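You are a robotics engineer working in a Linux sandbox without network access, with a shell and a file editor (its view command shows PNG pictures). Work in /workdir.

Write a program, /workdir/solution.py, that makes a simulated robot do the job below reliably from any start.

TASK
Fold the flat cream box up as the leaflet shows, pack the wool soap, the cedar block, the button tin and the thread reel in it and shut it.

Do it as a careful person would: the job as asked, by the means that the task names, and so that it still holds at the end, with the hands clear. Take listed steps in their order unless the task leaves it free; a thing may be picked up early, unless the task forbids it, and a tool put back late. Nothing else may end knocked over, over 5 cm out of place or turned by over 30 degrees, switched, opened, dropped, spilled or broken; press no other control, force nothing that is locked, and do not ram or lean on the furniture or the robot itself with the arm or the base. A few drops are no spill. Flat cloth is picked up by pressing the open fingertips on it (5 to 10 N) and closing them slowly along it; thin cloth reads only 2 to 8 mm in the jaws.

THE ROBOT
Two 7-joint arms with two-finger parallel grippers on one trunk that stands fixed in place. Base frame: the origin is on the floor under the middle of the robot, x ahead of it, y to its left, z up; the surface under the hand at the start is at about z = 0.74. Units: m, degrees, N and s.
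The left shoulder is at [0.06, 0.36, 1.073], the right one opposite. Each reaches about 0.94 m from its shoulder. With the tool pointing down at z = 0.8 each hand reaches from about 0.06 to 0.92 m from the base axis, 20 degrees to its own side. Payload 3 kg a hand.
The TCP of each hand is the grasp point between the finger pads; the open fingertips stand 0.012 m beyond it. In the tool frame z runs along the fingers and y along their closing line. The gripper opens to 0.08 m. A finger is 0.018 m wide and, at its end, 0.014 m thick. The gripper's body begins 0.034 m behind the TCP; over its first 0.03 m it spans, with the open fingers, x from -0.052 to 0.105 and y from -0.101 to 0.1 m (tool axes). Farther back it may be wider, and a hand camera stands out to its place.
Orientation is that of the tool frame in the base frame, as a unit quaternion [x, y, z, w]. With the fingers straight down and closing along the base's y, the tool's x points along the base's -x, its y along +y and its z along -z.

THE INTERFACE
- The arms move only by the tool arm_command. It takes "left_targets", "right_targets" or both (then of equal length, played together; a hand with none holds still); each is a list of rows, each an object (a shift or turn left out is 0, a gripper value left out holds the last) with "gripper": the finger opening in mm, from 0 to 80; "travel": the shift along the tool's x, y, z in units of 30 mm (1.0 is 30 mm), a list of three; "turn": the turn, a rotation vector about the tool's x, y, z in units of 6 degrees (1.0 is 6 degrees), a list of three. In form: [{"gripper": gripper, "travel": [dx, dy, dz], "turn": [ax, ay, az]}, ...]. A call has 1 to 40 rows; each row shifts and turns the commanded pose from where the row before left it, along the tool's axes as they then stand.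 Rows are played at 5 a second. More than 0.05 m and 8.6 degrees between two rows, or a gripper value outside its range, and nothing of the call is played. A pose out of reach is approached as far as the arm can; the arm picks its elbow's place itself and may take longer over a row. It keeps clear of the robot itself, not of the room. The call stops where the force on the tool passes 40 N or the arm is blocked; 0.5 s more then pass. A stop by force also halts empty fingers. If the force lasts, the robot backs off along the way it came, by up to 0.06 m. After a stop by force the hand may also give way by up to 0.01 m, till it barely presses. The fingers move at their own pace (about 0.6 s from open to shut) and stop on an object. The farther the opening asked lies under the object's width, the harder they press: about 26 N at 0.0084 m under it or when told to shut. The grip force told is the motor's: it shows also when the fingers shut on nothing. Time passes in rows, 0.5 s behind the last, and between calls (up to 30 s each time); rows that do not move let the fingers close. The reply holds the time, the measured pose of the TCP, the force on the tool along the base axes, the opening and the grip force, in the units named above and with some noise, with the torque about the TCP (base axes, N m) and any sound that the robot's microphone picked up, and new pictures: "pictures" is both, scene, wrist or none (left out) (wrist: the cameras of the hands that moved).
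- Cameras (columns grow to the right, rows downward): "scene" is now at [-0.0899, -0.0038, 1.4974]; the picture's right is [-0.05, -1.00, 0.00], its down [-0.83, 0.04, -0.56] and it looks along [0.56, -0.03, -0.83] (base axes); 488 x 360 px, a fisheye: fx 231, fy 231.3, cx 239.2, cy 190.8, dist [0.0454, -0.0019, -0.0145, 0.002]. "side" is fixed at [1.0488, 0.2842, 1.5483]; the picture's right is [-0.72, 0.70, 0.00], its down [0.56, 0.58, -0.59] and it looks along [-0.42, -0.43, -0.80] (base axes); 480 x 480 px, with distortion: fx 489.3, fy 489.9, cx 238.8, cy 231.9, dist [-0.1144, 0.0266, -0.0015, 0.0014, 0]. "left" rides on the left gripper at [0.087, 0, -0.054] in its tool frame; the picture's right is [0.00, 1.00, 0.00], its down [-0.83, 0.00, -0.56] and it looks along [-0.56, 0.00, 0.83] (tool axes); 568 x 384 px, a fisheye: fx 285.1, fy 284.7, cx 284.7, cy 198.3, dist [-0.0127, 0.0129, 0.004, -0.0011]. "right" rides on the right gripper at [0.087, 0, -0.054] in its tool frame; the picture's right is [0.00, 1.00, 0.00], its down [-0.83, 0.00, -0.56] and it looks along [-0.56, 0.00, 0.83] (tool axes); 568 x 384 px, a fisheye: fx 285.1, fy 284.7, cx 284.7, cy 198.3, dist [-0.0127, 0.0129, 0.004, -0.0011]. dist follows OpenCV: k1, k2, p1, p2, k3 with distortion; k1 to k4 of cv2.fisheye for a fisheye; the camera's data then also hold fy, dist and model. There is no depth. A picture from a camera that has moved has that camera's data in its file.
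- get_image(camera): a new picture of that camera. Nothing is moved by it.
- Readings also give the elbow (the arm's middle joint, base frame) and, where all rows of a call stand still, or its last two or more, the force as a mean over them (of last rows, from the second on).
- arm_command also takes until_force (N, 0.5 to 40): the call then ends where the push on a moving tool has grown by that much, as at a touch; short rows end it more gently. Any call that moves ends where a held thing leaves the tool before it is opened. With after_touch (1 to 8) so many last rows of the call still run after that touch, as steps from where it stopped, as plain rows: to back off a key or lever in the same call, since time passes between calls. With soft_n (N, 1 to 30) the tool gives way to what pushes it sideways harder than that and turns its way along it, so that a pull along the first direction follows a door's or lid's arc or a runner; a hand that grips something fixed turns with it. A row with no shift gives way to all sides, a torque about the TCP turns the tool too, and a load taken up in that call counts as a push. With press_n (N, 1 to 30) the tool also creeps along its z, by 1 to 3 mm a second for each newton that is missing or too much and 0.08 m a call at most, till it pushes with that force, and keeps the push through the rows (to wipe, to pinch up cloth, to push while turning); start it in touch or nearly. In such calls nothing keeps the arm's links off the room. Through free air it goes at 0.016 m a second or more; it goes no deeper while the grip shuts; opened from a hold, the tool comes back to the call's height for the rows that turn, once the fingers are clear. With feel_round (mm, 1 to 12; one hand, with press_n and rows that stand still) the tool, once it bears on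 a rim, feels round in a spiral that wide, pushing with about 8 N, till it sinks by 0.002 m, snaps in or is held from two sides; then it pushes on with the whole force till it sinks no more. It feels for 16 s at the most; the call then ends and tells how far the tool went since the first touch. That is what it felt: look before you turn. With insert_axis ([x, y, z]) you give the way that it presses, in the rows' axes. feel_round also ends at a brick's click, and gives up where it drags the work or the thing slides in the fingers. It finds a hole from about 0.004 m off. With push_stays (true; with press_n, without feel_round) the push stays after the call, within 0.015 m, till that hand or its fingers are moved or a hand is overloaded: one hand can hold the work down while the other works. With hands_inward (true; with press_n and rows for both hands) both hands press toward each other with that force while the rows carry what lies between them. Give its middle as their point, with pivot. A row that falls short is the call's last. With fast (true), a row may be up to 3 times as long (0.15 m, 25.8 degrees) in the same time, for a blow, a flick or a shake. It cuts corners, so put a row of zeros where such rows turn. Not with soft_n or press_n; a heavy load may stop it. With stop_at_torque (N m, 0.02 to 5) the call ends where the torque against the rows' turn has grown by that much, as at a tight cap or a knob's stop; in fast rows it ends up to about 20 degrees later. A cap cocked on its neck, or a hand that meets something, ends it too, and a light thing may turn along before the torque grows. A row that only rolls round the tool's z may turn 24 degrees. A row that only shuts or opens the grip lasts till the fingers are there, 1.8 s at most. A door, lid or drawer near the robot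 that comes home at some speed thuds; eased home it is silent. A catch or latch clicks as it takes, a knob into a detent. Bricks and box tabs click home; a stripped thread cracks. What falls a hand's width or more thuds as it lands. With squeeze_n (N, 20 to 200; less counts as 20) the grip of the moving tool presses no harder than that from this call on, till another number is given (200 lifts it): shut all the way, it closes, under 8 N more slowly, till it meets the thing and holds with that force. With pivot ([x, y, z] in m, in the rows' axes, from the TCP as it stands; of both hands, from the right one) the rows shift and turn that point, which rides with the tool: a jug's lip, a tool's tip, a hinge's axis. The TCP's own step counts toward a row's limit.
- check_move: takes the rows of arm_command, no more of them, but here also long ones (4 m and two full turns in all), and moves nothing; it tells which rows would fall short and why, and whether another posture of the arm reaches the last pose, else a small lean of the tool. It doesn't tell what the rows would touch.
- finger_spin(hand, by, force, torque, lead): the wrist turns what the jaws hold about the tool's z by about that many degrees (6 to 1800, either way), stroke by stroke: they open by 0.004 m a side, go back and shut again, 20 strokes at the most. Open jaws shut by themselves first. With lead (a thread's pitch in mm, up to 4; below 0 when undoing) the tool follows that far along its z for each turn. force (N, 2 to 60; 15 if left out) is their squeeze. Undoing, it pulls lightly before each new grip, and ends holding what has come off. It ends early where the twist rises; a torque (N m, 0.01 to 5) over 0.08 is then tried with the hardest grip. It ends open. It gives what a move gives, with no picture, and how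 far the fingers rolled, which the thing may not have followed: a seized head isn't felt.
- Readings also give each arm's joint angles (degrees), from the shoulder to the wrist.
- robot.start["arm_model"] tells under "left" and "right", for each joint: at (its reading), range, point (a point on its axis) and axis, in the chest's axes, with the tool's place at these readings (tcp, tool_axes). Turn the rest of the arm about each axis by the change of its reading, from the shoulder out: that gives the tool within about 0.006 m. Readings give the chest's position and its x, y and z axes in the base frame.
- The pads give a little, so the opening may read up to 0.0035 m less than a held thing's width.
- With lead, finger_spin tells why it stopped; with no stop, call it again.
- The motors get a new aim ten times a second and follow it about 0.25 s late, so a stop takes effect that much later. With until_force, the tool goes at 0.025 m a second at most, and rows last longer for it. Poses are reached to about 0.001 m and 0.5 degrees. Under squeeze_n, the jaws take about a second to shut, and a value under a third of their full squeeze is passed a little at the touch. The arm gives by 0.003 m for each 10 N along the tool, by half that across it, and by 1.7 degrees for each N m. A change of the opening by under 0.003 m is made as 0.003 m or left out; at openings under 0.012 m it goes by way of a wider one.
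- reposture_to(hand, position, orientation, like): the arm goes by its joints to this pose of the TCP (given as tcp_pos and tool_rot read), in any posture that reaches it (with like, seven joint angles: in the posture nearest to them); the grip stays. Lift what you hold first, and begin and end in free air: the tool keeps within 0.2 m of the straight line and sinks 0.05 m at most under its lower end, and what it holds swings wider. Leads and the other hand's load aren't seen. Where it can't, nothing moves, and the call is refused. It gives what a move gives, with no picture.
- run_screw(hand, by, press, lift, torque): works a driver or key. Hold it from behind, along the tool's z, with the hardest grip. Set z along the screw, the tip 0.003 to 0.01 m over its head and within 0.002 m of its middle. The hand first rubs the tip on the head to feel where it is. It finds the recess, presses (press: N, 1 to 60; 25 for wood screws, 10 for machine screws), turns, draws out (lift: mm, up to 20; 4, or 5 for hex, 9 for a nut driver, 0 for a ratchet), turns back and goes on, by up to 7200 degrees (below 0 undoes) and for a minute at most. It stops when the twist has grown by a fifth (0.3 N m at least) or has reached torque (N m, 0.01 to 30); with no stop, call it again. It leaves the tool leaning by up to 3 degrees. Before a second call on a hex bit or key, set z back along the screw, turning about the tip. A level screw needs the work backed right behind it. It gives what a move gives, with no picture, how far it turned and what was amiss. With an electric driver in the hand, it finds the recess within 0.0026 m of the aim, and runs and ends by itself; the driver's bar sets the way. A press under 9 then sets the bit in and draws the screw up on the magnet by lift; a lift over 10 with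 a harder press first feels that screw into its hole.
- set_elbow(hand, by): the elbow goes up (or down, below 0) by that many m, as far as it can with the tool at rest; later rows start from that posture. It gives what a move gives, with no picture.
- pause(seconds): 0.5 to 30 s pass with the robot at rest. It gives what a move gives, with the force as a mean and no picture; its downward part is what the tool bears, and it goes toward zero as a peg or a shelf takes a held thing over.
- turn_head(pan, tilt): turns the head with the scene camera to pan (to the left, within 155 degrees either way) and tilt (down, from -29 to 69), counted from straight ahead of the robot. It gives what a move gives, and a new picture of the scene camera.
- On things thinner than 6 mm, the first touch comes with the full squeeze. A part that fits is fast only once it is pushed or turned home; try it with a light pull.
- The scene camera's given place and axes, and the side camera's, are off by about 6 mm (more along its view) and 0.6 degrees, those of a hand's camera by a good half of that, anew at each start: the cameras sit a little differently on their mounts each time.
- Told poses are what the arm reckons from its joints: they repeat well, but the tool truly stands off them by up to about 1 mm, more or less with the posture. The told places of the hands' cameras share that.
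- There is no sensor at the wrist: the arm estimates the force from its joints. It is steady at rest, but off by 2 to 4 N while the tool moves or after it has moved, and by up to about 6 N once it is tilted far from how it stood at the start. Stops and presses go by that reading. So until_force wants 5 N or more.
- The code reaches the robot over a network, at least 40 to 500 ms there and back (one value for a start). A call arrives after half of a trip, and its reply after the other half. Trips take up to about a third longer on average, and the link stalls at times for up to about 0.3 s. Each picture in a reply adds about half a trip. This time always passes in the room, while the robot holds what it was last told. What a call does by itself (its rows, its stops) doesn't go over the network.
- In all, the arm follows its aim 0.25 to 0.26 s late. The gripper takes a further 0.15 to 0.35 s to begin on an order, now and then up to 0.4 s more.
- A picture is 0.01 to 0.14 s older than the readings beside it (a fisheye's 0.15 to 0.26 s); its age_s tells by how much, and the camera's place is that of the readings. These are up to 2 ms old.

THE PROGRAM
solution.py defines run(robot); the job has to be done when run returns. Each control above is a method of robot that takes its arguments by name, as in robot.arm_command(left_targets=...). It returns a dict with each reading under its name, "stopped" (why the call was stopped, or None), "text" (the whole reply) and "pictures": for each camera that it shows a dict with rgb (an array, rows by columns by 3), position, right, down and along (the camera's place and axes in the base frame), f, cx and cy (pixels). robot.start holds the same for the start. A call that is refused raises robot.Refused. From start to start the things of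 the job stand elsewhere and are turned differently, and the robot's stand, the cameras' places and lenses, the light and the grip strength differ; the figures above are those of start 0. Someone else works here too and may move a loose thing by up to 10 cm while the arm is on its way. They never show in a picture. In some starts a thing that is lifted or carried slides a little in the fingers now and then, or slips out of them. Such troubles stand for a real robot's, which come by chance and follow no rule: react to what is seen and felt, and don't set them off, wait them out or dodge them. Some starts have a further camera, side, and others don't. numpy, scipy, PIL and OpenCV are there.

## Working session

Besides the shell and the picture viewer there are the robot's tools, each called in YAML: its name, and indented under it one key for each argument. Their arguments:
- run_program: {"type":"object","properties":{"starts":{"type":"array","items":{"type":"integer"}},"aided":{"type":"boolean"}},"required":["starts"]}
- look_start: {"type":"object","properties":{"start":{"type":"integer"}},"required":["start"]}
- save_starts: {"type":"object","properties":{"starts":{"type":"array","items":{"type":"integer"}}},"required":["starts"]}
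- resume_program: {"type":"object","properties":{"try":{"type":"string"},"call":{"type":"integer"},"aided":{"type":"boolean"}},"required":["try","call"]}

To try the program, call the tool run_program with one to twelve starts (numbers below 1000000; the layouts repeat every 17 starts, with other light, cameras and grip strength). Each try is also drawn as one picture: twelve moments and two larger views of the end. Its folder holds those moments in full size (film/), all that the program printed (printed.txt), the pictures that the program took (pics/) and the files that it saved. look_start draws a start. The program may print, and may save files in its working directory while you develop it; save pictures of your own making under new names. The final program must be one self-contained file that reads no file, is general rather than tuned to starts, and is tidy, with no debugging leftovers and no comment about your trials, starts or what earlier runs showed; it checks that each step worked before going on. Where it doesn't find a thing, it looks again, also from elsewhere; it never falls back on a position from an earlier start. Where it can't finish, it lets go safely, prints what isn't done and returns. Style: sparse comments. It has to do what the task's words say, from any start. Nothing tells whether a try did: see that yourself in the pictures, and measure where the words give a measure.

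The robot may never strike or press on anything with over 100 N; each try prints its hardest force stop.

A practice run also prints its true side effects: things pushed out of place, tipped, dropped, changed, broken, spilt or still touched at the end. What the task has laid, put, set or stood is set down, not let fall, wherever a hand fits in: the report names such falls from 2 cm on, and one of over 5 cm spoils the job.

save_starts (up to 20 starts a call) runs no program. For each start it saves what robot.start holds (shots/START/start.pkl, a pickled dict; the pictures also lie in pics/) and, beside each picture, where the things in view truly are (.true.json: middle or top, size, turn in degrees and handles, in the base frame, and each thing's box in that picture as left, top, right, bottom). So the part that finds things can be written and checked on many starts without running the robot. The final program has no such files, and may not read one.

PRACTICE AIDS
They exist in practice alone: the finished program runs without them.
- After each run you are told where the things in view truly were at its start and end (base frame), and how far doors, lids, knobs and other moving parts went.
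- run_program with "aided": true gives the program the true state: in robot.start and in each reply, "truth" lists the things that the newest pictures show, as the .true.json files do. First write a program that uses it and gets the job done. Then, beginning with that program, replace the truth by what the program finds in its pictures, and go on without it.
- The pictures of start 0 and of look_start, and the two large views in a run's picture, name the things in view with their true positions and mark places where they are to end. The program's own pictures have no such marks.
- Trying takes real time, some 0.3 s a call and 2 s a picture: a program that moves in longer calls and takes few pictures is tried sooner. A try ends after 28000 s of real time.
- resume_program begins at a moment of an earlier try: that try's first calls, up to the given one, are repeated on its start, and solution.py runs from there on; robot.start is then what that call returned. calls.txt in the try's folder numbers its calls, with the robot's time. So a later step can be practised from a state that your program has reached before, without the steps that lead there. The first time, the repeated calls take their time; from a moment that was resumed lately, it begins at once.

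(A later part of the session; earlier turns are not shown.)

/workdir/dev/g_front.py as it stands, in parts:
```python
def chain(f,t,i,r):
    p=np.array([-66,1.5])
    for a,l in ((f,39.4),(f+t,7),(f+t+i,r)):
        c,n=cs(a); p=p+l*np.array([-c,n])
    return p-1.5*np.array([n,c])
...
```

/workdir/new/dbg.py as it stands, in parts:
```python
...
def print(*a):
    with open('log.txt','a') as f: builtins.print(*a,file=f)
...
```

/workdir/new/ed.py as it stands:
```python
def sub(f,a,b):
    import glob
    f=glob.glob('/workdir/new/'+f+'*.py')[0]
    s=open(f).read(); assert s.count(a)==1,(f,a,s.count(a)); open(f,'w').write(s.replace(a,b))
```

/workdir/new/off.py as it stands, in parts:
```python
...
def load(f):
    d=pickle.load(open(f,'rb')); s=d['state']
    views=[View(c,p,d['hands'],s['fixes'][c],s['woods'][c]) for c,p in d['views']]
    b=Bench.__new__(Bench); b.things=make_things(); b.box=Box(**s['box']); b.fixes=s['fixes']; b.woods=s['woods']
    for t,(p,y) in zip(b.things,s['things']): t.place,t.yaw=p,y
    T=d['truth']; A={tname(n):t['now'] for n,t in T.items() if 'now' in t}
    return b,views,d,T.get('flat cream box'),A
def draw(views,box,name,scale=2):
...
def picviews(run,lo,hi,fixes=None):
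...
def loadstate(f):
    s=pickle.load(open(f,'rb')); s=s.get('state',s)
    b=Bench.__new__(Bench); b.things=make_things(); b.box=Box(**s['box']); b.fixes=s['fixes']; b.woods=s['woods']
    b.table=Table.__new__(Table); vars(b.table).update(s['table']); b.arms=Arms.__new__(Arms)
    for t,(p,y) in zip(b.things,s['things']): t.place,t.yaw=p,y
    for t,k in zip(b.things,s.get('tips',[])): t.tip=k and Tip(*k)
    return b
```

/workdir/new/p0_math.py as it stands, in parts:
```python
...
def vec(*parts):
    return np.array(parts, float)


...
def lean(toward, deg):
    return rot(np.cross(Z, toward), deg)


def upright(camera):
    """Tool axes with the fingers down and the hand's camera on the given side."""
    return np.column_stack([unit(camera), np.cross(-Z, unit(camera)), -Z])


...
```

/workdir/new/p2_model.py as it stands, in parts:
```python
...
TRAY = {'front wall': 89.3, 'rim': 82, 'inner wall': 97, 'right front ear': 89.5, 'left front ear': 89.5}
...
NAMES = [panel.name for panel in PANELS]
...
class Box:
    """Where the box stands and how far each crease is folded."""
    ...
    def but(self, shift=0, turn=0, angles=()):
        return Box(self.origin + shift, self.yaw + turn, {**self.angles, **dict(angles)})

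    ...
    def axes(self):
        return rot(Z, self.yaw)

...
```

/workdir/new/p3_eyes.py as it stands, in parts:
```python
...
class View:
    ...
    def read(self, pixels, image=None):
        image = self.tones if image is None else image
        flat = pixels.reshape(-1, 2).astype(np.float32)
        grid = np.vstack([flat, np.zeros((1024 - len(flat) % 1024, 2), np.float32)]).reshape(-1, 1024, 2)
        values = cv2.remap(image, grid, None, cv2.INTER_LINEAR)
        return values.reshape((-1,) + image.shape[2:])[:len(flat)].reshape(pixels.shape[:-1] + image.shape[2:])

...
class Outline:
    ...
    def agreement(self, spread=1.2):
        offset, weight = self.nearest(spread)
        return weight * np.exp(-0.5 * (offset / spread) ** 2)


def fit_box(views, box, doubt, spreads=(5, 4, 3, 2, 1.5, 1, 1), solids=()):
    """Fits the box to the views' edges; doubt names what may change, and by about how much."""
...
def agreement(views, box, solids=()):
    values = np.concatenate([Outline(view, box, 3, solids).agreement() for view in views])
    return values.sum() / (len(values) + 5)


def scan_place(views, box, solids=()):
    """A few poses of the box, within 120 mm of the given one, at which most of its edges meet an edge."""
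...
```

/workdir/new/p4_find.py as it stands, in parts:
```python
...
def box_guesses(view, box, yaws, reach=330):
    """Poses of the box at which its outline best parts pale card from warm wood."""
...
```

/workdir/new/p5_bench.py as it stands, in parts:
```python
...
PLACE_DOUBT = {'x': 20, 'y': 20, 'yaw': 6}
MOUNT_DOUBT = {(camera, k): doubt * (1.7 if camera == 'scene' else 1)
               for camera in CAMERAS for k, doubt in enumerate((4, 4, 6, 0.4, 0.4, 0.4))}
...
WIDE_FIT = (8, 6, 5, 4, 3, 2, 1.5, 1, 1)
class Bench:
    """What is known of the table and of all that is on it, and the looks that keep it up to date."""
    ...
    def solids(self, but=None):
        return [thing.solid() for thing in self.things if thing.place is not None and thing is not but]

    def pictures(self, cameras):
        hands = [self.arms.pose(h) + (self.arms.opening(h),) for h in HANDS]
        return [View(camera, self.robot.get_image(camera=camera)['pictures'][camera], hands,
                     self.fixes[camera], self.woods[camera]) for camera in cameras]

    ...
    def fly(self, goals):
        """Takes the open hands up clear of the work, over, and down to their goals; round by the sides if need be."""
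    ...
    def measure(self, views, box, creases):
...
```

```bash
cd /workdir/new; ls ../runs/143_start112/pics/*.png | head -22 | xargs -n1 basename | tr '\n' ' '; cat >> off.py <<'E'
def picnums(run): return [(int(f.split('/')[-1][:3]),f.split('_')[-1][:-4]) for f in sorted(glob.glob(f'/workdir/runs/{run}/pics/*.png'))]
def calib(run):
    N=[x for x in picnums(run) if x[0]>0]
    k=3
    while k<13 and N[k][1]=='left' and N[k+1]==(N[k][0]+1,'right'): k+=2
    views,fixes=picviews(run,1,N[k-1][0]); box=None
    for guess in box_guesses(views[0],Box((620,-20,740),180),range(0,360,3)):
        for view in views[1:3]:
            b=fit_box([view],box_guesses(view,guess,[guess.yaw],40)[0],PLACE_DOUBT,WIDE_FIT)
            if box is None and agreement([view],b)>0.55: box=b
    for view in views[:3]: view.fix[:3]=view.told@(box.origin-box_guesses(view,box,[box.yaw],40)[0].origin)
    box=fit_box(views[:3],box,{**PLACE_DOUBT,**MOUNT_DOUBT},WIDE_FIT)
    return fit_box(views,box,{'z':1.5,**PLACE_DOUBT,**MOUNT_DOUBT},WIDE_FIT),fixes
E
cat > o16.py <<'E'
exec(open('off.py').read())
run='143_start112'; box,fixes=calib(run); print(box.origin,box.yaw,fixes)
b=Bench.__new__(Bench); b.things=[]
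A={**{n:89 for n in NAMES[1:]},**TRAY,'left tab':0,'right tab':0,'left wing':96,'right wing':93,'flap':48,'lid':0,'back wall':36}
box=Box((582,13,740),180,A)
for n in (648,676,704,731):
    views,_=picviews(run,n,n+1,fixes)
    for shift in (7,-7,0):
        f=b.measure(views,box.but(shift*box.axes[:,1]),{'back wall':(0,93),'lid':(0,96)})
        print(n,shift,f.origin,round(f.angles['back wall'],1),round(f.angles['lid'],1),round(agreement(views,f),2))
    t=Box((582,13,740),180,{**A,'back wall':86.8,'lid':93.9,'flap':85})
    print('true',agreement(views,t),agreement(views,t.but(angles={'flap':48})))
    box=f
draw(views,box,'/tmp/a.png')
E
python3 o16.py
```

```text
000_left.png 000_right.png 000_scene.png 000_side.png 006_scene.png 007_scene.png 008_left.png 009_right.png 014_left.png 015_right.png 024_left.png 025_right.png 030_left.png 031_right.png 038_left.png 039_right.png 045_left.png 046_right.png 051_right.png 066_left.png 067_right.png 073_scene.png Traceback (most recent call last):
  File "/workdir/new/o16.py", line 2, in <module>
    run='143_start112'; box,fixes=calib(run); print(box.origin,box.yaw,fixes)
                                  ~~~~~^^^^^
  File "<string>", line 45, in calib
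  File "<string>", line 32, in picviews
ValueError: min() iterable argument is empty
```

View /tmp/a.png

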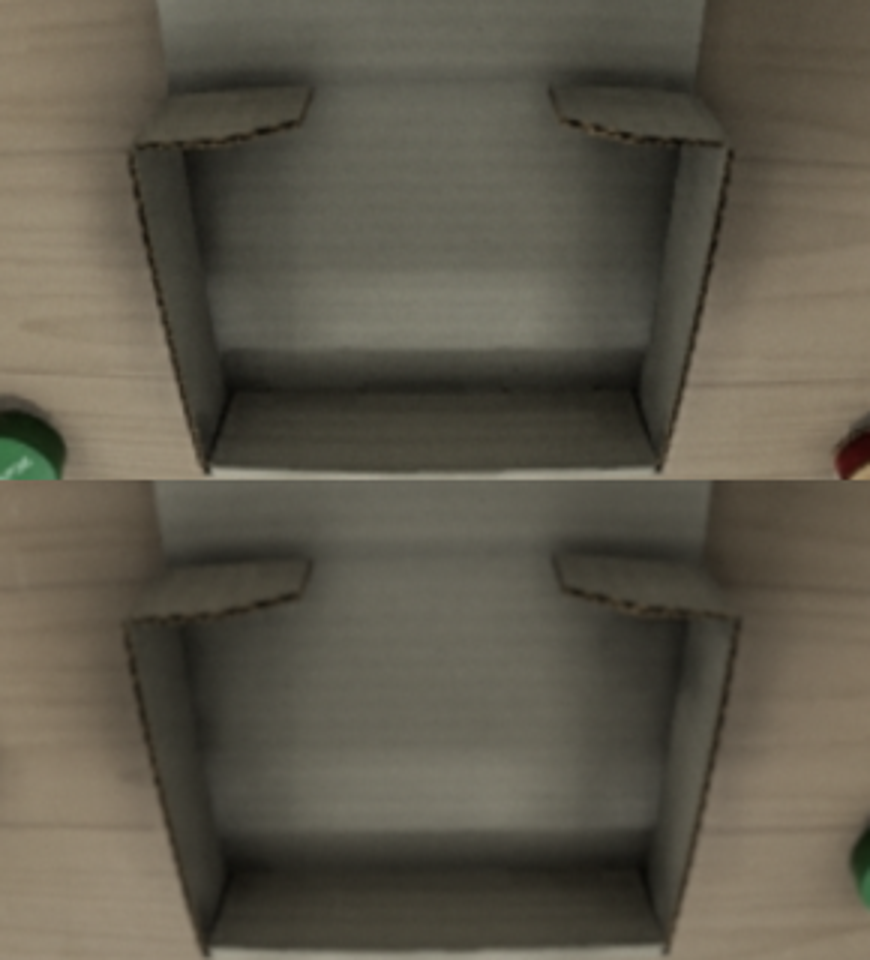

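```bash
cd /workdir/new; sed -i 's/N=\[x for x in picnums(run) if x\[0\]>0\]/N=[x for x in picnums(run) if x[0]>0][1:]/; s/picviews(run,1,N\[k-1\]\[0\])/picviews(run,N[0][0],N[k-1][0])/' off.py; python3 o16.py
```

```text
[626.1 -89.9 741.4] 164.27743125701724 {'scene': array([ 1.2, -0.9, -6. , -0.3,  0.1, -0.2]), 'left': array([-3.1, -1.6, -4.1,  0.2,  0.1,  0. ]), 'right': array([-0.2,  3.6,  0.1,  0.2,  0.4, -0.2])}
648 7 [580.8  10.1 740. ] 93.1 87.1 0.64
648 -7 [580.7  13.  740. ] 88.7 91.5 0.73
648 0 [580.7  13.  740. ] 88.8 91.4 0.73
true 0.6066660259908093 0.5784092478319424
676 7 [581.2  10.  740. ] 92.5 87.9 0.65
676 -7 [581.   12.7 740. ] 88.4 92.0 0.73
676 0 [581.   12.7 740. ] 88.5 91.9 0.73
true 0.6430146736242398 0.6380548948329194
704 7 [581.3   2.7 740. ] 82.6 91.3 0.5
704 -7 [580.9  12.9 740. ] 88.3 92.8 0.71
704 0 [580.9  12.8 740. ] 88.5 92.5 0.71
true 0.6536230327158812 0.6152357569143033
731 7 [581.3  12.2 740. ] 89.1 91.8 0.72
731 -7 [581.3  12.6 740. ] 88.5 92.5 0.72
731 0 [581.3  12.5 740. ] 88.6 92.3 0.72
true 0.6761204083891407 0.6555363689220008
```

```bash
cd /workdir/new; cat > o16.py <<'E'
exec(open('off.py').read())
run='143_start112'; box0,fixes=calib(run)
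b=Bench.__new__(Bench); b.things=[]
rng=np.random.default_rng(0)
V={n:picviews(run,n,n+1,fixes)[0] for n in (613,648,676,704,731)}
for z in (739.5,740,740.5,741,741.5,742):
  A={**{n:89 for n in NAMES[1:]},**TRAY,'left tab':0,'right tab':0,'left wing':96,'right wing':93,'flap':rng.uniform(45,58),'lid':0,'back wall':36,'left side':rng.uniform(82,90),'right side':rng.uniform(82,90)}
  box=b.measure(V[613],Box((582,13,z),180,A),{'back wall':(21,54)}); s='%.1f %s'%(z,box.origin)
  for n in (648,676,704,731):
    best=0
    for shift in (0,-7,7):
        f=b.measure(V[n],box.but(shift*box.axes[:,1]),{'back wall':(0,93),'lid':(0,96)}); a=agreement(V[n],f)
        if a>best: best,g=a,f
        if best>.66: break
    box=g; s+=' | %.1f %.0f %.0f %.2f'%(box.origin[1],box.angles['back wall'],box.angles['lid'],best)
  print(s)
E
python3 o16.py
```

```text
739.5 [582.5  12.9 739.5] | 13.1 89 91 0.52 | 12.6 89 92 0.54 | 12.8 88 92 0.54 | 12.6 88 92 0.54
740.0 [579.6  12.7 740. ] | 13.0 92 89 0.68 | 12.7 89 92 0.73 | 12.8 89 92 0.70 | 12.5 89 92 0.72
740.5 [579.4  12.8 740.5] | 13.0 89 92 0.62 | 12.6 89 92 0.62 | 13.1 88 93 0.59 | 12.7 88 93 0.60
741.0 [579.3  12.7 741. ] | 12.6 89 92 0.63 | 12.4 88 93 0.62 | 13.4 87 93 0.55 | 12.3 88 93 0.60
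741.5 [580.9  12.4 741.5] | 12.4 89 92 0.57 | 12.4 88 93 0.56 | 11.4 93 88 0.54 | 11.0 93 87 0.55
742.0 [579.4  13.  742. ] | 13.2 91 89 0.56 | 13.3 90 90 0.54 | 13.7 90 92 0.52 | 13.6 89 91 0.53
```

```bash
cd /workdir/new; ./bld; tail -62 ../runs/143_start112/calls.txt | awk '{printf "%s:%s%s ", $1,$2,substr($4,1,1)}'
```

```text
616:1109.6a 617:1111.0r 618:1111.2g 619:1111.5g 620:1119.2a 621:1120.3a 622:1121.5a 623:1122.7a 624:1124.3a 625:1127.1a 626:1128.6a 627:1130.1a 628:1131.7a 629:1133.2a 630:1134.5a 631:1137.3a 632:1138.8a 633:1140.7a 634:1151.5p 635:1153.8a 636:1156.5a 637:1157.6a 638:1159.1a 639:1160.6a 640:1162.0a 641:1163.4a 642:1164.7a 643:1165.8a 644:1167.1r 645:1167.3g 646:1167.6g 647:1176.3a 648:1177.4a 649:1178.6a 650:1179.7a 651:1180.6a 652:1183.4a 653:1184.9a 654:1186.6a 655:1188.2a 656:1189.8a 657:1191.1a 658:1193.8a 659:1195.3a 660:1197.1a 661:1207.8p 662:1210.1a 663:1212.8a 664:1213.9a 665:1215.4a 666:1216.9a 667:1218.4a 668:1219.7a 669:1221.0a 670:1222.1a 671:1222.3g 672:1222.6g 673:1230.8a 674:1231.8a 675:1233.3a 676:1234.9a 677:1236.2a 
```

run_program:
  starts: [112]
  aided: true

```text
start 112: the program ran to its end; ended at 1076 s after 608 calls; force stops 0; side effects: none; picture: runs/144_start112/film.png
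truly, at the start (base frame, m): flat cream box middle [0.627, -0.09, 0.741], turned 164.0 degrees; wool soap middle [0.857, -0.115, 0.749], turned 164.0 degrees; flat cream box inside top [0.626, -0.092, 0.743], turned 164.0 degrees; cedar block middle [0.802, 0.028, 0.749], turned 41.0 degrees; button tin middle [0.401, -0.046, 0.749], turned 71.0 degrees; thread reel middle [0.447, -0.124, 0.75], turned -50.0 degrees; flat cream box right lid wing middle [0.492, -0.228, 0.741], turned to 0.0 degrees (shut 90.0, open 0.0); flat cream box inner wall middle [0.663, 0.036, 0.741], turned to 0.0 degrees (shut 90.0, open 0.0); flat cream box lid flap middle [0.56, -0.325, 0.741], turned to 0.0 degrees (shut 90.0, open 0.0); flat cream box wall top middle [0.657, 0.015, 0.741], turned to -0.0 degrees (shut 90.0, open 0.0); flat cream box right back ear middle [0.506, -0.145, 0.741], turned to 0.0 degrees (shut 90.0, open 0.0); flat cream box lid middle [0.581, -0.251, 0.741], turned to -0.0 degrees (shut 90.0, open 0.0); flat cream box right front ear middle [0.554, 0.022, 0.741], turned to -0.0 degrees (shut 90.0, open 0.0); flat cream box front wall middle [0.65, -0.007, 0.741], turned to -0.0 degrees (shut 90.0, open 0.0); flat cream box back wall middle [0.603, -0.173, 0.741], turned to -0.0 degrees (shut 90.0, open 0.0); flat cream box left front ear middle [0.748, -0.034, 0.741], turned to -0.0 degrees (shut 90.0, open 0.0)
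truly, at the end (base frame, m): flat cream box middle [0.582, 0.014, 0.741], turned 180.0 degrees; wool soap middle [0.546, 0.021, 0.752], turned -179.0 degrees; flat cream box inside top [0.582, 0.012, 0.743], turned 180.0 degrees; cedar block middle [0.618, 0.024, 0.752], turned 0.0 degrees; button tin middle [0.613, -0.018, 0.752], turned 102.0 degrees; thread reel middle [0.55, -0.021, 0.753], turned -50.0 degrees; box leaflet middle [0.654, -0.546, 0.873], turned -171.0 degrees; flat cream box wall top middle [0.582, 0.077, 0.781], turned to 80.4 degrees (shut 90.0, open 0.0); flat cream box front wall middle [0.582, 0.081, 0.761], turned to 89.3 degrees (shut 90.0, open 0.0); flat cream box inner wall middle [0.582, 0.074, 0.762], turned to 98.4 degrees (shut 90.0, open 0.0); flat cream box left front ear middle [0.64, 0.077, 0.761], turned to 89.5 degrees (shut 90.0, open 0.0); flat cream box lid flap middle [0.582, 0.069, 0.765], turned to 86.0 degrees (shut 90.0, open 0.0); flat cream box right front ear middle [0.525, 0.077, 0.761], turned to 89.5 degrees (shut 90.0, open 0.0)
truly, parts that move: flat cream box right lid wing turns from 90 (shut) to 0 (open) degrees: 0 at the start, 0 to 158.6 on the way, 94 at the end; flat cream box inner wall turns from 90 (shut) to 0 (open) degrees: 0 at the start, 0 to 108.6 on the way, 98.4 at the end; flat cream box lid flap turns from 90 (shut) to 0 (open) degrees: 0 at the start, 0 to 107.3 on the way, 86 at the end; flat cream box wall top turns from 90 (shut) to 0 (open) degrees: -0 at the start, -0.2 to 98.3 on the way, 80.4 at the end; flat cream box right back ear turns from 90 (shut) to 0 (open) degrees: 0 at the start, -51.7 to 156.2 on the way, 89.3 at the end; flat cream box lid turns from 90 (shut) to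 0 (open) degrees: -0 at the start, -0 to 93.2 on the way, 93.2 at the end; flat cream box right front ear turns from 90 (shut) to 0 (open) degrees: -0 at the start, -51.8 to 158.5 on the way, 89.5 at the end; flat cream box front wall turns from 90 (shut) to 0 (open) degrees: -0 at the start, -0 to 90.1 on the way, 89.3 at the end
```

```bash
cd /workdir/new; ./sm 1; tail -12 ../runs/144_start112/log.txt | cut -c1-220
```

```text
08:55:54
=== 144_start112
  survey 39 near 336 left 100 foot -454 | 
  arrange 103  | 53 tin r270/0/11 404,-48 off 0,-2 e 0,-1,0,0; 68 reel r270/0/11 447,-126 off -1,-1 e -1,0,0,0
  fold_sides 202  | folding the right side: something is in the way; 123 Rside=5; INSPECT 133 button tin [166. -15.] 1 None e[-0. -1.] z9 tilt 0; 147 tin l90/0/10 411,32 off 1,-1 e 0,-1,0,0; 178 Rside=88; 202 Lside=87
  fold_ears 250  | 224 Rbe=91 Lbe=90; 250 Rside=90 Rfe=92 Lside=87 Lfe=91
  fold_front 312  | 275 front=14; H297; NOTE 302 click, click; 312 front=90
  fold_wings 403  | 339 Rwing=10; 359 Rwing=19; 379 Rwing=93; 403 Lwing=96
  fold_flap 429  | 429 flap=53
  fetch 453  | 445 soap r180/-29/13 857,-114 off 0,1 e -1,0,1,0
  raise_back_wall 480  | 
  pack 570  | 495 soap r180/0/49 744,-55 off 0,0 e -2,1,0,0; 519 block r0/-19/51 801,26 off 0,-1 e -1,0,0,0; 541 tin l60/0/49 385,31 off 0,-2 e -0,-3,0,0; 563 reel l90/0/49 383,-129 off 1,-1 e 0,-1,0,0
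  shut 605  | 605 back=89 lid=92
   ALL DONE
  look 502 ag=0.75 at [580.5  12.3 740.3] 179.9 err [-0.5 -0.7] -0.1 back=36(35)
  carry 519 cedar block right turn 0 tilt -19 lift 51 2 [801.  26.] -> [616.6  24.2] off [ 0. -1.] err (array([-1.4,  0.2]), 0, 0)
  look 527 ag=0.75 at [580.5  12.9 740.3] 179.9 err [-0.5 -0.1] -0.1 back=36(35)
  carry 541 button tin left turn 60 tilt 0 lift 49 2 [385.1  31.4] -> [611.5 -20.2] off [ 0. -2.] err (array([-0.5, -3.2]), 0, 0)
  look 549 ag=0.72 at [580.5  12.9 740.3] 179.8 err [-0.5 -0.1] -0.2 back=36(35)
  carry 563 thread reel left turn 90 tilt 0 lift 49 3 [ 383. -129.] -> [548.4 -22. ] off [ 1. -1.] err (array([ 0.4, -1. ]), 0, 0)
  look 570 ag=0.74 at [580.6  13.1 740.3] 179.8 err [-0.4  0.1] -0.2 back=36(35)
## pack call 570 t 1000.8
  look 605 ag=0.64 at [581.8  13.5 740.3] 180.2 err [-0.2 -0.5] 0.2 back=92(87) lid=89(93) flap=44(86)
  look 605 ag=0.68 at [581.7  13.6 740.3] 180.2 err [-0.3 -0.4] 0.2 back=89(87) lid=92(93) flap=44(86)
## shut call 605 t 1069.2
ALL DONE
```

```bash
cd /workdir/new; cat > o16.py <<'E'
exec(open('off.py').read())
from multiprocessing import Pool
run='143_start112'; box0,fixes=calib(run)
b=loadstate('/workdir/runs/144_start112/state_570.pkl'); print(b.box.angles,b.fixes); fixes=b.fixes
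V={n:picviews(run,n,n+1,fixes)[0] for n in (613,648,676,704,731)}
def one(k):
  rng=np.random.default_rng(k)
  A={n:a+rng.normal()*1.5*(k>0)*(n not in TRAY and n!='lid') for n,a in b.box.angles.items()}
  box=b.measure(V[613],Box((582,13,740.3+rng.normal()*.5),180,A),{'back wall':(21,54)}); s='%s'%(box.origin)
  for n in (648,676,704,731):
    best=0
    for j,guess in enumerate(itertools.chain([box.but(shift*box.axes[:,1]) for shift in (0,-7,7)],scan_place(V[n],box,b.solids()))):
        f=b.measure(V[n],guess,{'back wall':(0,93),'lid':(0,96)}); a=agreement(V[n],f,b.solids())
        if a>best: best,g,J=a,f,j
        if best>.66: break
    box=g; s+=' | %d %.1f %.0f %.0f %.2f'%(J,box.origin[1],box.angles['back wall'],box.angles['lid'],best)
  return s
print('\n'.join(Pool(4).map(one,range(12))))
E
nproc; OMP_NUM_THREADS=1 python3 o16.py
```

```text
2
{'front wall': 89.3, 'rim': 82, 'inner wall': 97, 'back wall': np.float64(35.881983997183056), 'lid': 0.0, 'flap': np.float64(44.474194799336146), 'right tab': 0.0, 'right side': np.float64(89.79855256802226), 'right back ear': np.float64(90.52465609367354), 'right front ear': 89.5, 'right wing': np.float64(93.30865572445394), 'left tab': 0.0, 'left side': np.float64(86.63083837337652), 'left back ear': np.float64(90.05899939336422), 'left front ear': 89.5, 'left wing': np.float64(96.04904070669359)} {'scene': array([ 1.8, -0.5, -6. , -0.3,  0.1, -0.2]), 'left': array([-2.8, -1.4, -4.1,  0.2,  0.1,  0. ]), 'right': array([-0.1,  3.3,  0.1,  0.2,  0.3, -0.2])}
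[579.   12.5 740. ] | 0 12.8 90 91 0.67 | 0 12.6 89 92 0.69 | 0 12.8 89 92 0.67 | 0 12.4 89 92 0.68
[578.5  12.4 740.3] | 0 12.7 93 85 0.53 | 0 12.1 92 85 0.52 | 2 11.2 91 90 0.64 | 0 12.3 89 92 0.67
[578.5  12.6 740.6] | 1 12.9 92 86 0.56 | 0 12.0 93 84 0.55 | 2 11.1 91 90 0.64 | 0 12.3 89 92 0.67
[579.2  12.6 740.5] | 0 12.9 90 90 0.62 | 0 12.5 89 92 0.66 | 1 12.8 88 93 0.63 | 0 12.4 89 92 0.64
[579.1  12.5 739.3] | 0 12.4 91 89 0.66 | 0 12.3 89 91 0.70 | 0 12.7 89 92 0.70 | 0 12.4 89 92 0.70
[579.6  12.3 740.3] | 1 12.9 89 91 0.63 | 2 12.5 89 92 0.63 | 1 12.8 89 92 0.61 | 0 12.3 89 92 0.62
[578.   12.2 740.9] | 5 13.0 89 92 0.67 | 0 12.4 89 92 0.67 | 0 12.7 91 89 0.59 | 2 10.8 91 90 0.63
[578.3  12.7 739.6] | 0 12.2 91 88 0.65 | 0 12.5 89 91 0.72 | 0 12.7 89 92 0.70 | 0 12.4 89 92 0.71
[578.9  12.1 740.3] | 1 12.9 89 91 0.74 | 0 12.6 89 92 0.74 | 0 12.6 89 92 0.71 | 0 12.3 89 92 0.73
[578.9  12.3 740. ] | 0 12.7 90 91 0.69 | 0 12.6 89 92 0.70 | 0 12.8 89 92 0.68 | 0 12.4 89 92 0.69
[578.4  12.3 740.5] | 1 13.0 91 86 0.56 | 0 12.5 89 92 0.69 | 0 12.7 89 92 0.66 | 0 12.3 89 92 0.67
[579.3  12.4 740.7] | 1 12.9 89 92 0.69 | 0 12.4 89 92 0.68 | 1 12.9 88 93 0.65 | 0 12.5 89 93 0.66
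```

```bash
cd /workdir/new; sed -i "s/'back wall':(0,93)/'back wall':(0,87)/; s/Pool(4)/Pool(2)/" o16.py; OMP_NUM_THREADS=1 python3 o16.py
cat > o17.py <<'E'
exec(open('off.py').read())
from multiprocessing import Pool
def one(f):
    try: b,views,d,t,A=load(f)
    except Exception as e: return
    if 'lid' not in d['creases'] or 'lid' not in A: return
    s=f[14:-4]+' true %.0f %.0f'%(A.get('back wall',-1),A['lid']); box=b.box
    for top in (93,87):
        best=0
        for j,guess in enumerate(itertools.chain([box.but(shift*box.axes[:,1]) for shift in (0,-7,7)],scan_place(views,box,b.solids()))):
            f=b.measure(views,guess,{'back wall':(0,top),'lid':(0,96)}); a=agreement(views,f,b.solids())
            if a>best: best,g,J=a,f,j
            if best>.66: break
        s+=' | %d %.0f %.0f =%.1f %.2f'%(J,g.angles['back wall'],g.angles['lid'],g.angles['back wall']+g.angles['lid'],best)
    return s
F=[f for r in sorted(glob.glob('/workdir/runs/*'))[-150:] for f in sorted(glob.glob(r+'/look_*.pkl'))[-3:]]
print('\n'.join(filter(None,Pool(2).map(one,F))))
E
OMP_NUM_THREADS=1 python3 o17.py
```

```text
{'front wall': 89.3, 'rim': 82, 'inner wall': 97, 'back wall': np.float64(35.881983997183056), 'lid': 0.0, 'flap': np.float64(44.474194799336146), 'right tab': 0.0, 'right side': np.float64(89.79855256802226), 'right back ear': np.float64(90.52465609367354), 'right front ear': 89.5, 'right wing': np.float64(93.30865572445394), 'left tab': 0.0, 'left side': np.float64(86.63083837337652), 'left back ear': np.float64(90.05899939336422), 'left front ear': 89.5, 'left wing': np.float64(96.04904070669359)} {'scene': array([ 1.8, -0.5, -6. , -0.3,  0.1, -0.2]), 'left': array([-2.8, -1.4, -4.1,  0.2,  0.1,  0. ]), 'right': array([-0.1,  3.3,  0.1,  0.2,  0.3, -0.2])}
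[579.   12.5 740. ] | 0 12.9 89 91 0.68 | 0 12.6 89 92 0.69 | 0 12.8 88 93 0.67 | 0 12.5 89 92 0.68
[578.5  12.4 740.3] | 1 13.0 89 91 0.68 | 0 12.6 89 92 0.68 | 0 12.8 89 93 0.65 | 0 12.4 89 92 0.67
[578.5  12.6 740.6] | 1 13.0 89 92 0.69 | 0 12.6 89 92 0.69 | 0 12.8 88 93 0.66 | 0 12.4 89 92 0.67
[579.2  12.6 740.5] | 1 12.9 89 92 0.66 | 1 12.6 89 92 0.66 | 0 12.7 88 93 0.63 | 0 12.4 89 92 0.64
[579.1  12.5 739.3] | 0 12.5 90 90 0.69 | 0 12.4 89 91 0.70 | 0 12.7 89 92 0.70 | 0 12.4 89 92 0.70
[579.6  12.3 740.3] | 0 12.9 89 91 0.63 | 0 12.6 89 92 0.63 | 0 12.7 89 92 0.61 | 0 12.4 89 92 0.62
[578.   12.2 740.9] | 1 13.0 89 92 0.66 | 0 12.6 89 92 0.67 | 0 12.9 88 94 0.63 | 0 12.6 88 93 0.65
[578.3  12.7 739.6] | 1 13.3 89 91 0.70 | 0 12.5 89 91 0.72 | 0 12.8 89 92 0.70 | 0 12.5 89 92 0.71
[578.9  12.1 740.3] | 0 12.9 89 91 0.74 | 0 12.6 89 92 0.74 | 0 12.7 89 92 0.71 | 0 12.4 89 92 0.73
[578.9  12.3 740. ] | 0 12.9 89 91 0.69 | 0 12.6 89 92 0.70 | 0 12.8 89 93 0.68 | 0 12.5 89 92 0.69
[578.4  12.3 740.5] | 1 13.0 89 91 0.69 | 0 12.6 89 92 0.69 | 0 12.8 89 93 0.66 | 0 12.4 89 92 0.68
[579.3  12.4 740.7] | 0 12.9 89 92 0.69 | 0 12.5 89 92 0.68 | 1 12.9 89 93 0.65 | 0 12.5 89 93 0.66
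091_start9/look_452 true -1 54 | 3 53 4 =57.6 0.43 | 3 53 4 =57.6 0.43
092_start9/look_475 true 87 93 | 0 87 93 =180.7 0.70 | 0 87 93 =180.7 0.70
099_start19/look_407 true 87 93 | 5 88 93 =181.2 0.67 | 0 88 93 =181.2 0.67
100_start20/look_405 true 87 93 | 0 89 92 =181.0 0.66 | 0 89 92 =181.0 0.66
100_start22/look_406 true 87 92 | 0 87 93 =179.9 0.69 | 0 87 93 =179.9 0.69
100_start23/look_424 true 87 92 | 1 87 93 =180.5 0.66 | 1 87 93 =180.5 0.66
103_start52/look_413 true 87 93 | 0 89 92 =180.4 0.68 | 0 89 92 =180.4 0.68
107_start28/look_402 true 86 92 | 0 87 93 =179.9 0.70 | 0 87 93 =179.9 0.70
107_start29/look_385 true 87 94 | 0 88 92 =180.9 0.65 | 0 88 93 =180.9 0.65
107_start30/look_643 true 87 93 | 1 88 93 =180.1 0.71 | 0 88 92 =180.2 0.70
107_start31/look_410 true 87 93 | 1 88 92 =180.4 0.68 | 0 88 92 =180.4 0.68
107_start33/look_414 true 87 94 | 0 88 92 =180.3 0.72 | 0 88 92 =180.3 0.72
114_start42/look_399 true 87 93 | 0 89 92 =180.7 0.74 | 0 89 92 =180.7 0.74
114_start43/look_386 true 87 92 | 0 88 92 =179.5 0.70 | 0 88 92 =179.5 0.70
114_start44/look_398 true 87 94 | 0 88 92 =180.6 0.70 | 0 88 92 =180.6 0.70
114_start51/look_407 true 87 94 | 1 90 89 =179.8 0.67 | 0 89 93 =181.3 0.71
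114_start55/look_459 true 87 93 | 1 89 92 =180.9 0.62 | 0 85 95 =179.8 0.59
115_start56/look_555 true 87 93 | 0 89 92 =180.8 0.68 | 0 88 92 =180.8 0.68
115_start57/look_541 true 87 93 | 1 88 93 =180.7 0.65 | 0 88 93 =180.7 0.65
115_start69/look_531 true 87 92 | 1 91 86 =177.4 0.68 | 1 86 93 =179.8 0.66
115_start69/look_554 true 87 92 | 0 88 92 =180.3 0.70 | 0 88 92 =180.3 0.70
115_start72/look_575 true 87 92 | 0 88 92 =179.4 0.61 | 1 88 91 =179.6 0.63
118_start58/look_524 true 87 93 | 0 88 92 =179.9 0.75 | 0 88 92 =179.9 0.75
118_start59/look_520 true 87 94 | 1 90 90 =180.1 0.61 | 0 88 93 =181.4 0.62
118_start67/look_523 true 87 92 | 0 88 92 =180.1 0.70 | 0 88 92 =180.2 0.70
118_start73/look_574 true 87 92 | 0 88 92 =180.0 0.68 | 0 88 92 =180.0 0.68
118_start89/look_576 true 87 93 | 0 91 89 =179.7 0.55 | 0 88 93 =181.2 0.58
120_start66/look_641 true 87 93 | 0 88 92 =180.7 0.70 | 0 88 93 =180.7 0.71
120_start67/look_566 true 87 94 | 1 88 93 =181.0 0.66 | 2 88 93 =181.0 0.66
120_start70/look_615 true 87 92 | 0 91 87 =177.8 0.69 | 0 87 93 =180.5 0.70
120_start71/look_530 true 87 93 | 0 93 86 =179.8 0.59 | 0 88 93 =181.1 0.66
120_start84/look_502 true 87 92 | 1 87 93 =179.8 0.64 | 1 87 93 =179.8 0.64
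122_start60/look_536 true 87 93 | 0 88 92 =180.7 0.71 | 0 88 92 =180.7 0.71
122_start61/look_635 true 87 94 | 1 90 90 =179.9 0.66 | 1 88 93 =181.1 0.68
122_start62/look_508 true 87 95 | 0 93 88 =180.4 0.63 | 0 86 90 =176.3 0.63
122_start63/look_530 true 87 93 | 1 88 92 =180.5 0.67 | 0 88 92 =180.5 0.67
122_start64/look_579 true 87 93 | 1 87 93 =180.5 0.67 | 0 87 93 =180.5 0.67
122_start65/look_501 true 87 92 | 0 92 86 =177.4 0.63 | 0 87 93 =180.0 0.70
122_start68/look_594 true 87 93 | 1 88 93 =180.7 0.68 | 0 88 93 =180.7 0.67
122_start83/look_683 true 87 93 | 1 88 92 =180.2 0.71 | 0 88 92 =180.2 0.71
123_start61/look_524 true 87 94 | 1 90 90 =179.9 0.61 | 0 88 94 =181.5 0.65
123_start74/look_568 true 87 94 | 0 89 92 =180.8 0.72 | 0 89 92 =180.7 0.72
123_start75/look_529 true 87 93 | 1 88 93 =180.9 0.70 | 0 88 93 =180.9 0.70
123_start76/look_504 true 87 93 | 0 88 92 =180.1 0.75 | 0 87 93 =180.1 0.75
123_start77/look_546 true 87 93 | 1 88 92 =180.4 0.71 | 0 88 92 =180.5 0.71
123_start78/look_566 true 87 93 | 1 89 92 =180.8 0.64 | 0 89 92 =180.8 0.64
123_start79/look_500 true 87 94 | 5 89 92 =180.8 0.60 | 1 88 92 =180.8 0.61
123_start80/look_542 true 87 93 | 1 89 92 =180.7 0.65 | 5 88 92 =180.7 0.65
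144_start112/look_605 true 87 93 | 1 89 92 =180.3 0.68 | 0 89 92 =180.3 0.68
```

```bash
cd /workdir/new; python3 - <<'E'
from ed import sub
sub('p8',"{'back wall': (0, 93), 'lid': (0, 96)}","{'back wall': (0, 87), 'lid': (0, 96)}")
E
./fin; ls /workdir /workdir/*.png /tmp/*leaf* 2>/dev/null | head -60; find /workdir -iname '*leaf*' | head
```

```text
unused: ['_', '__init__']
fit_box {'fix'}
action {'count'}
1954 lines; longest 134 ; triple blanks 0
[]
/workdir:
__pycache__
bak
dev
new
pics
runs
shots
solution.py
start0
view
```

```bash
cd /workdir; ls view | head -40; ls runs | head -8; ls runs/00[1-3]*/pics/*.png | head -40
```

```text
a.png
all_left0.png
all_left1.png
all_right0.png
all_right1.png
all_scene0.png
all_scene1.png
all_side0.png
all_side1.png
b.png
l1.png
l2.png
m.png
s0_left.png
s0_right.png
s0_scene.png
s0_side.png
002_start0
003_start0
004_start0
005_start0
006_start0
007_start0
008_start0
009_start0ls: cannot access 'runs/00[1-3]*/pics/*.png': No such file or directory
```

View /workdir/view/l1.png

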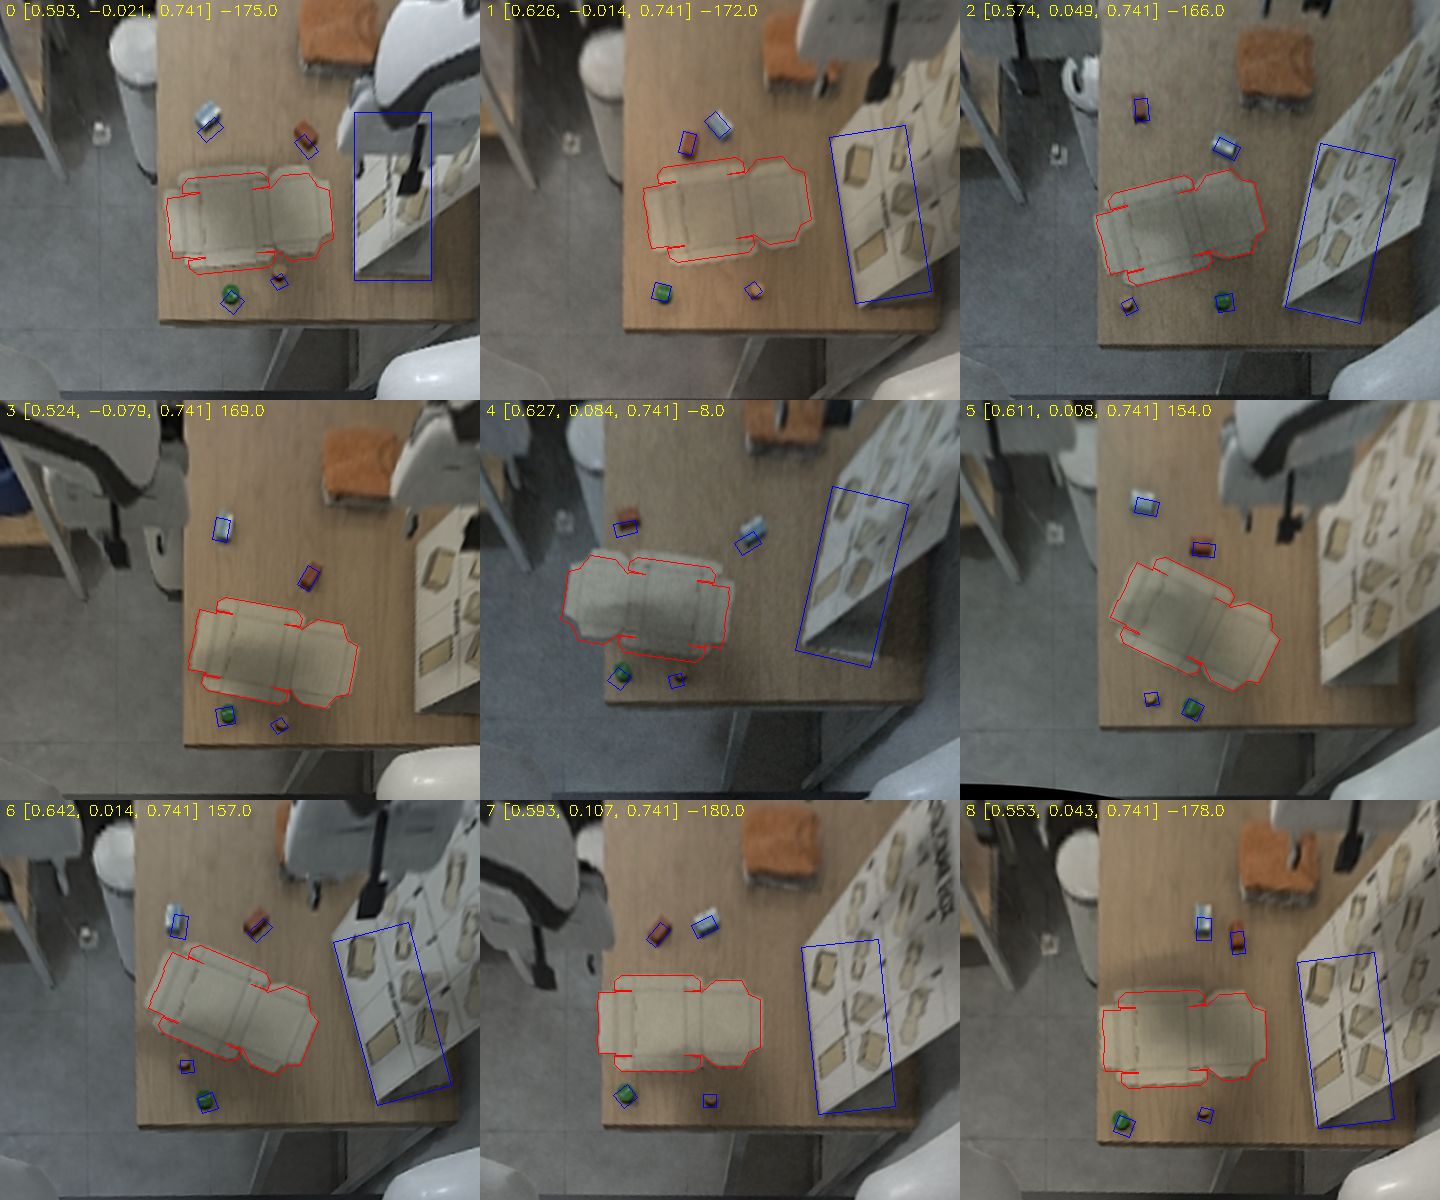

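View /workdir/view/l2.png

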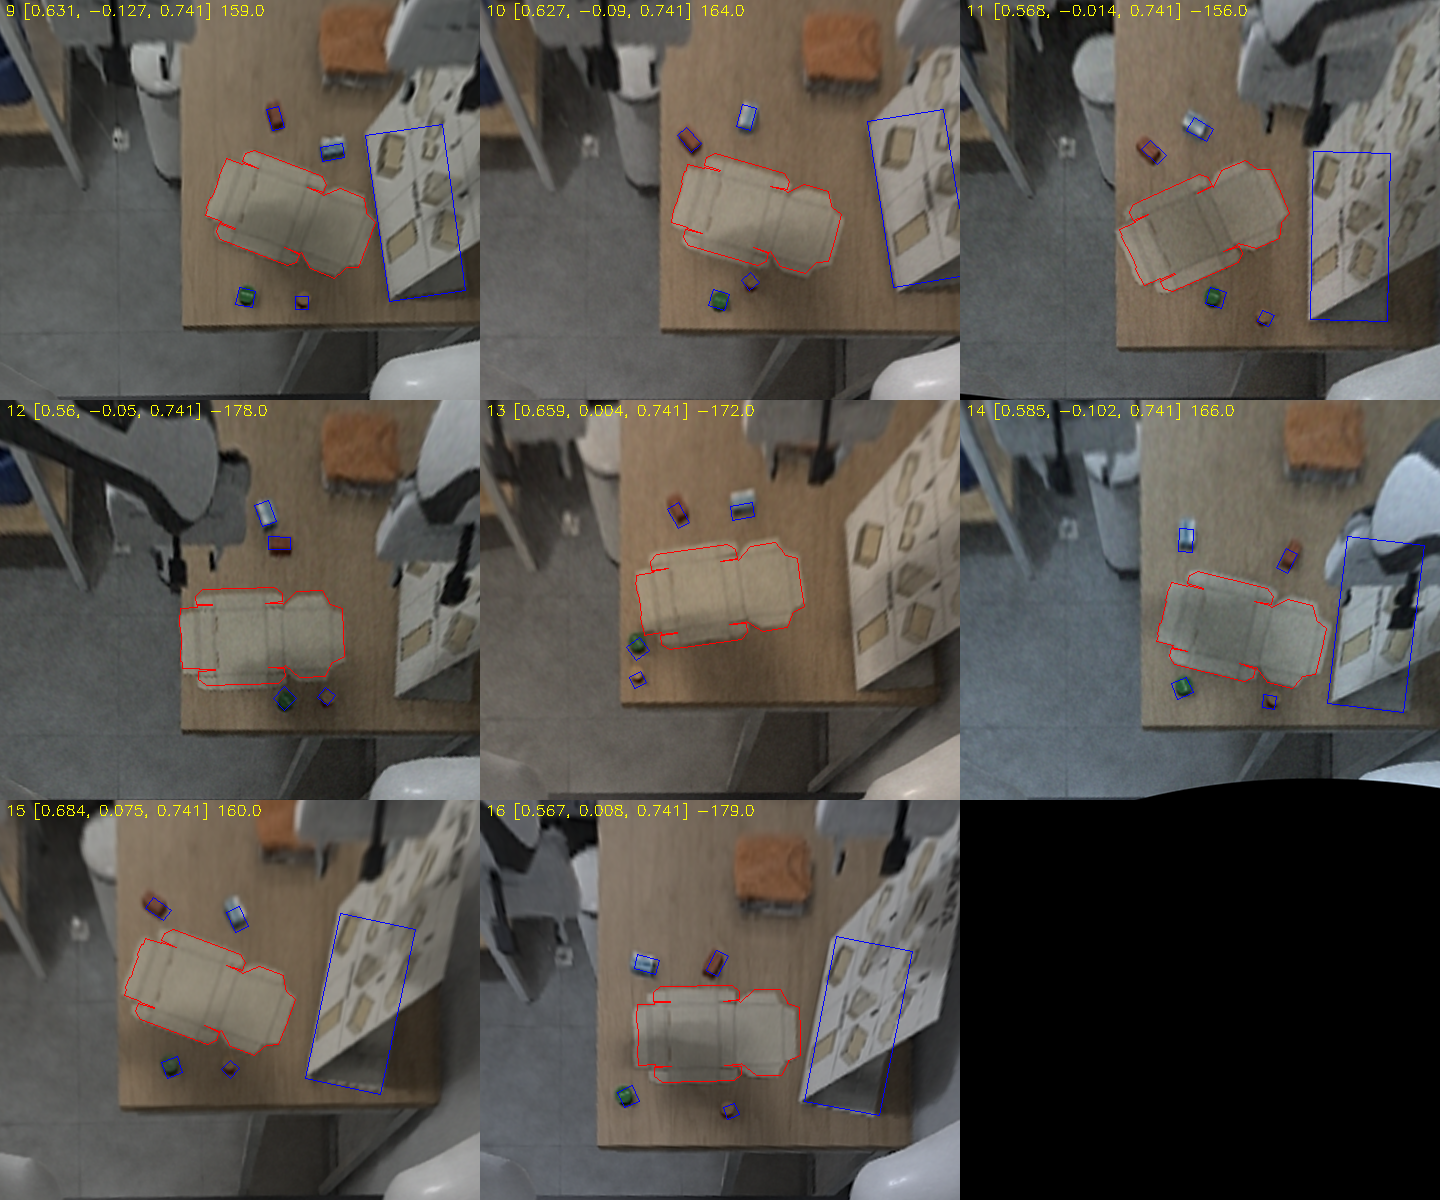

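```bash
cd /workdir/new; cat > extra.py <<'E'
def test(bench):
    from PIL import Image
    ims=[]
    for y,z in ((-330,1010),(-260,900)):
        bench.fly({'right':(vec(380,-380,1100),upright(-Y)),'left':(vec(660,y+30,z),lean(Y,15)@upright(Y))})
        ims.append(bench.pictures(['left'])[0].picture['rgb'][20:320,70:500])
    Image.fromarray(cv2.resize(np.vstack(ims),None,fx=2,fy=2,interpolation=cv2.INTER_CUBIC)).save('leaf.png')
STAGES=[test]
E
./bld test; cp extra.plain extra.py
```

```text
(no output)
```

run_program:
  starts: [0]
  aided: true

```text
start 0: the program ran to its end; ended at 31 s after 21 calls; force stops 0; side effects: none; picture: runs/145_start0/film.png
truly, at the start (base frame, m): flat cream box middle [0.593, -0.021, 0.741], turned -175.0 degrees; wool soap middle [0.826, 0.025, 0.749], turned -48.0 degrees; flat cream box inside top [0.593, -0.022, 0.743], turned -175.0 degrees; cedar block middle [0.783, -0.215, 0.749], turned -140.0 degrees; button tin middle [0.395, -0.03, 0.749], turned 49.0 degrees; thread reel middle [0.446, -0.148, 0.75], turned 32.0 degrees; flat cream box right lid wing middle [0.518, -0.198, 0.741], turned to 0.0 degrees (shut 90.0, open 0.0); flat cream box lid flap middle [0.615, -0.264, 0.741], turned to 0.0 degrees (shut 90.0, open 0.0); box leaflet middle [0.661, -0.431, 0.873], turned -180.0 degrees; flat cream box lid middle [0.608, -0.187, 0.741], turned to -0.0 degrees (shut 90.0, open 0.0); flat cream box right back ear middle [0.501, -0.115, 0.741], turned to 0.0 degrees (shut 90.0, open 0.0); flat cream box back wall middle [0.601, -0.107, 0.741], turned to -0.0 degrees (shut 90.0, open 0.0); flat cream box inner wall middle [0.581, 0.11, 0.741], turned to 0.0 degrees (shut 90.0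, open 0.0); flat cream box left lid wing middle [0.7, -0.182, 0.741], turned to 0.0 degrees (shut 90.0, open 0.0); flat cream box right side middle [0.492, -0.03, 0.741], turned to 0.0 degrees (shut 90.0, open 0.0); flat cream box wall top middle [0.583, 0.088, 0.741], turned to -0.0 degrees (shut 90.0, open 0.0)
truly, at the end (base frame, m): flat cream box middle [0.593, -0.021, 0.741], turned -175.0 degrees; wool soap middle [0.826, 0.025, 0.749], turned -48.0 degrees; flat cream box inside top [0.593, -0.022, 0.743], turned -175.0 degrees; cedar block middle [0.783, -0.215, 0.749], turned -140.0 degrees; button tin middle [0.395, -0.03, 0.749], turned 49.0 degrees; thread reel middle [0.446, -0.148, 0.75], turned 32.0 degrees; flat cream box lid middle [0.608, -0.187, 0.741], turned to -0.0 degrees (shut 90.0, open 0.0); flat cream box lid flap middle [0.615, -0.264, 0.741], turned to 0.0 degrees (shut 90.0, open 0.0); flat cream box left lid wing middle [0.7, -0.182, 0.741], turned to 0.0 degrees (shut 90.0, open 0.0); box leaflet middle [0.661, -0.431, 0.873], turned -180.0 degrees; flat cream box back wall middle [0.601, -0.107, 0.741], turned to -0.0 degrees (shut 90.0, open 0.0); flat cream box left back ear middle [0.701, -0.097, 0.741], turned to 0.0 degrees (shut 90.0, open 0.0); flat cream box right lid wing middle [0.518, -0.198, 0.741], turned to 0.0 degrees (shut 90.0, open 0.0); flat cream box right back ear middle [0.501, -0.115, 0.741], turned to 0.0 degrees (shut 90.0, open 0.0); flat cream box left side middle [0.694, -0.012, 0.741], turned to 0.0 degrees (shut 90.0, open 0.0); flat cream box right side middle [0.492, -0.03, 0.741], turned to 0.0 degrees (shut 90.0, open 0.0)
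truly, parts that move: flat cream box right lid wing turns from 90 (shut) to 0 (open) degrees: 0 at the start, 0 to 0 on the way, 0 at the end; flat cream box lid flap turns from 90 (shut) to 0 (open) degrees: 0 at the start, 0 to 0 on the way, 0 at the end; flat cream box lid turns from 90 (shut) to 0 (open) degrees: -0 at the start, -0 to -0 on the way, -0 at the end; flat cream box right back ear turns from 90 (shut) to 0 (open) degrees: 0 at the start, 0 to 0 on the way, 0 at the end; flat cream box back wall turns from 90 (shut) to 0 (open) degrees: -0 at the start, -0 to -0 on the way, -0 at the end; flat cream box inner wall turns from 90 (shut) to 0 (open) degrees: 0 at the start, 0 to 0 on the way, 0 at the end; flat cream box left lid wing turns from 90 (shut) to 0 (open) degrees: 0 at the start, 0 to 0 on the way, 0 at the end; flat cream box right side turns from 90 (shut) to 0 (open) degrees: 0 at the start, 0 to 0 on the way, 0 at the end
```

View /workdir/runs/145_start0/leaf.png

```text
The path /workdir/runs/145_start0/leaf.png does not exist. Please provide a valid path.
```

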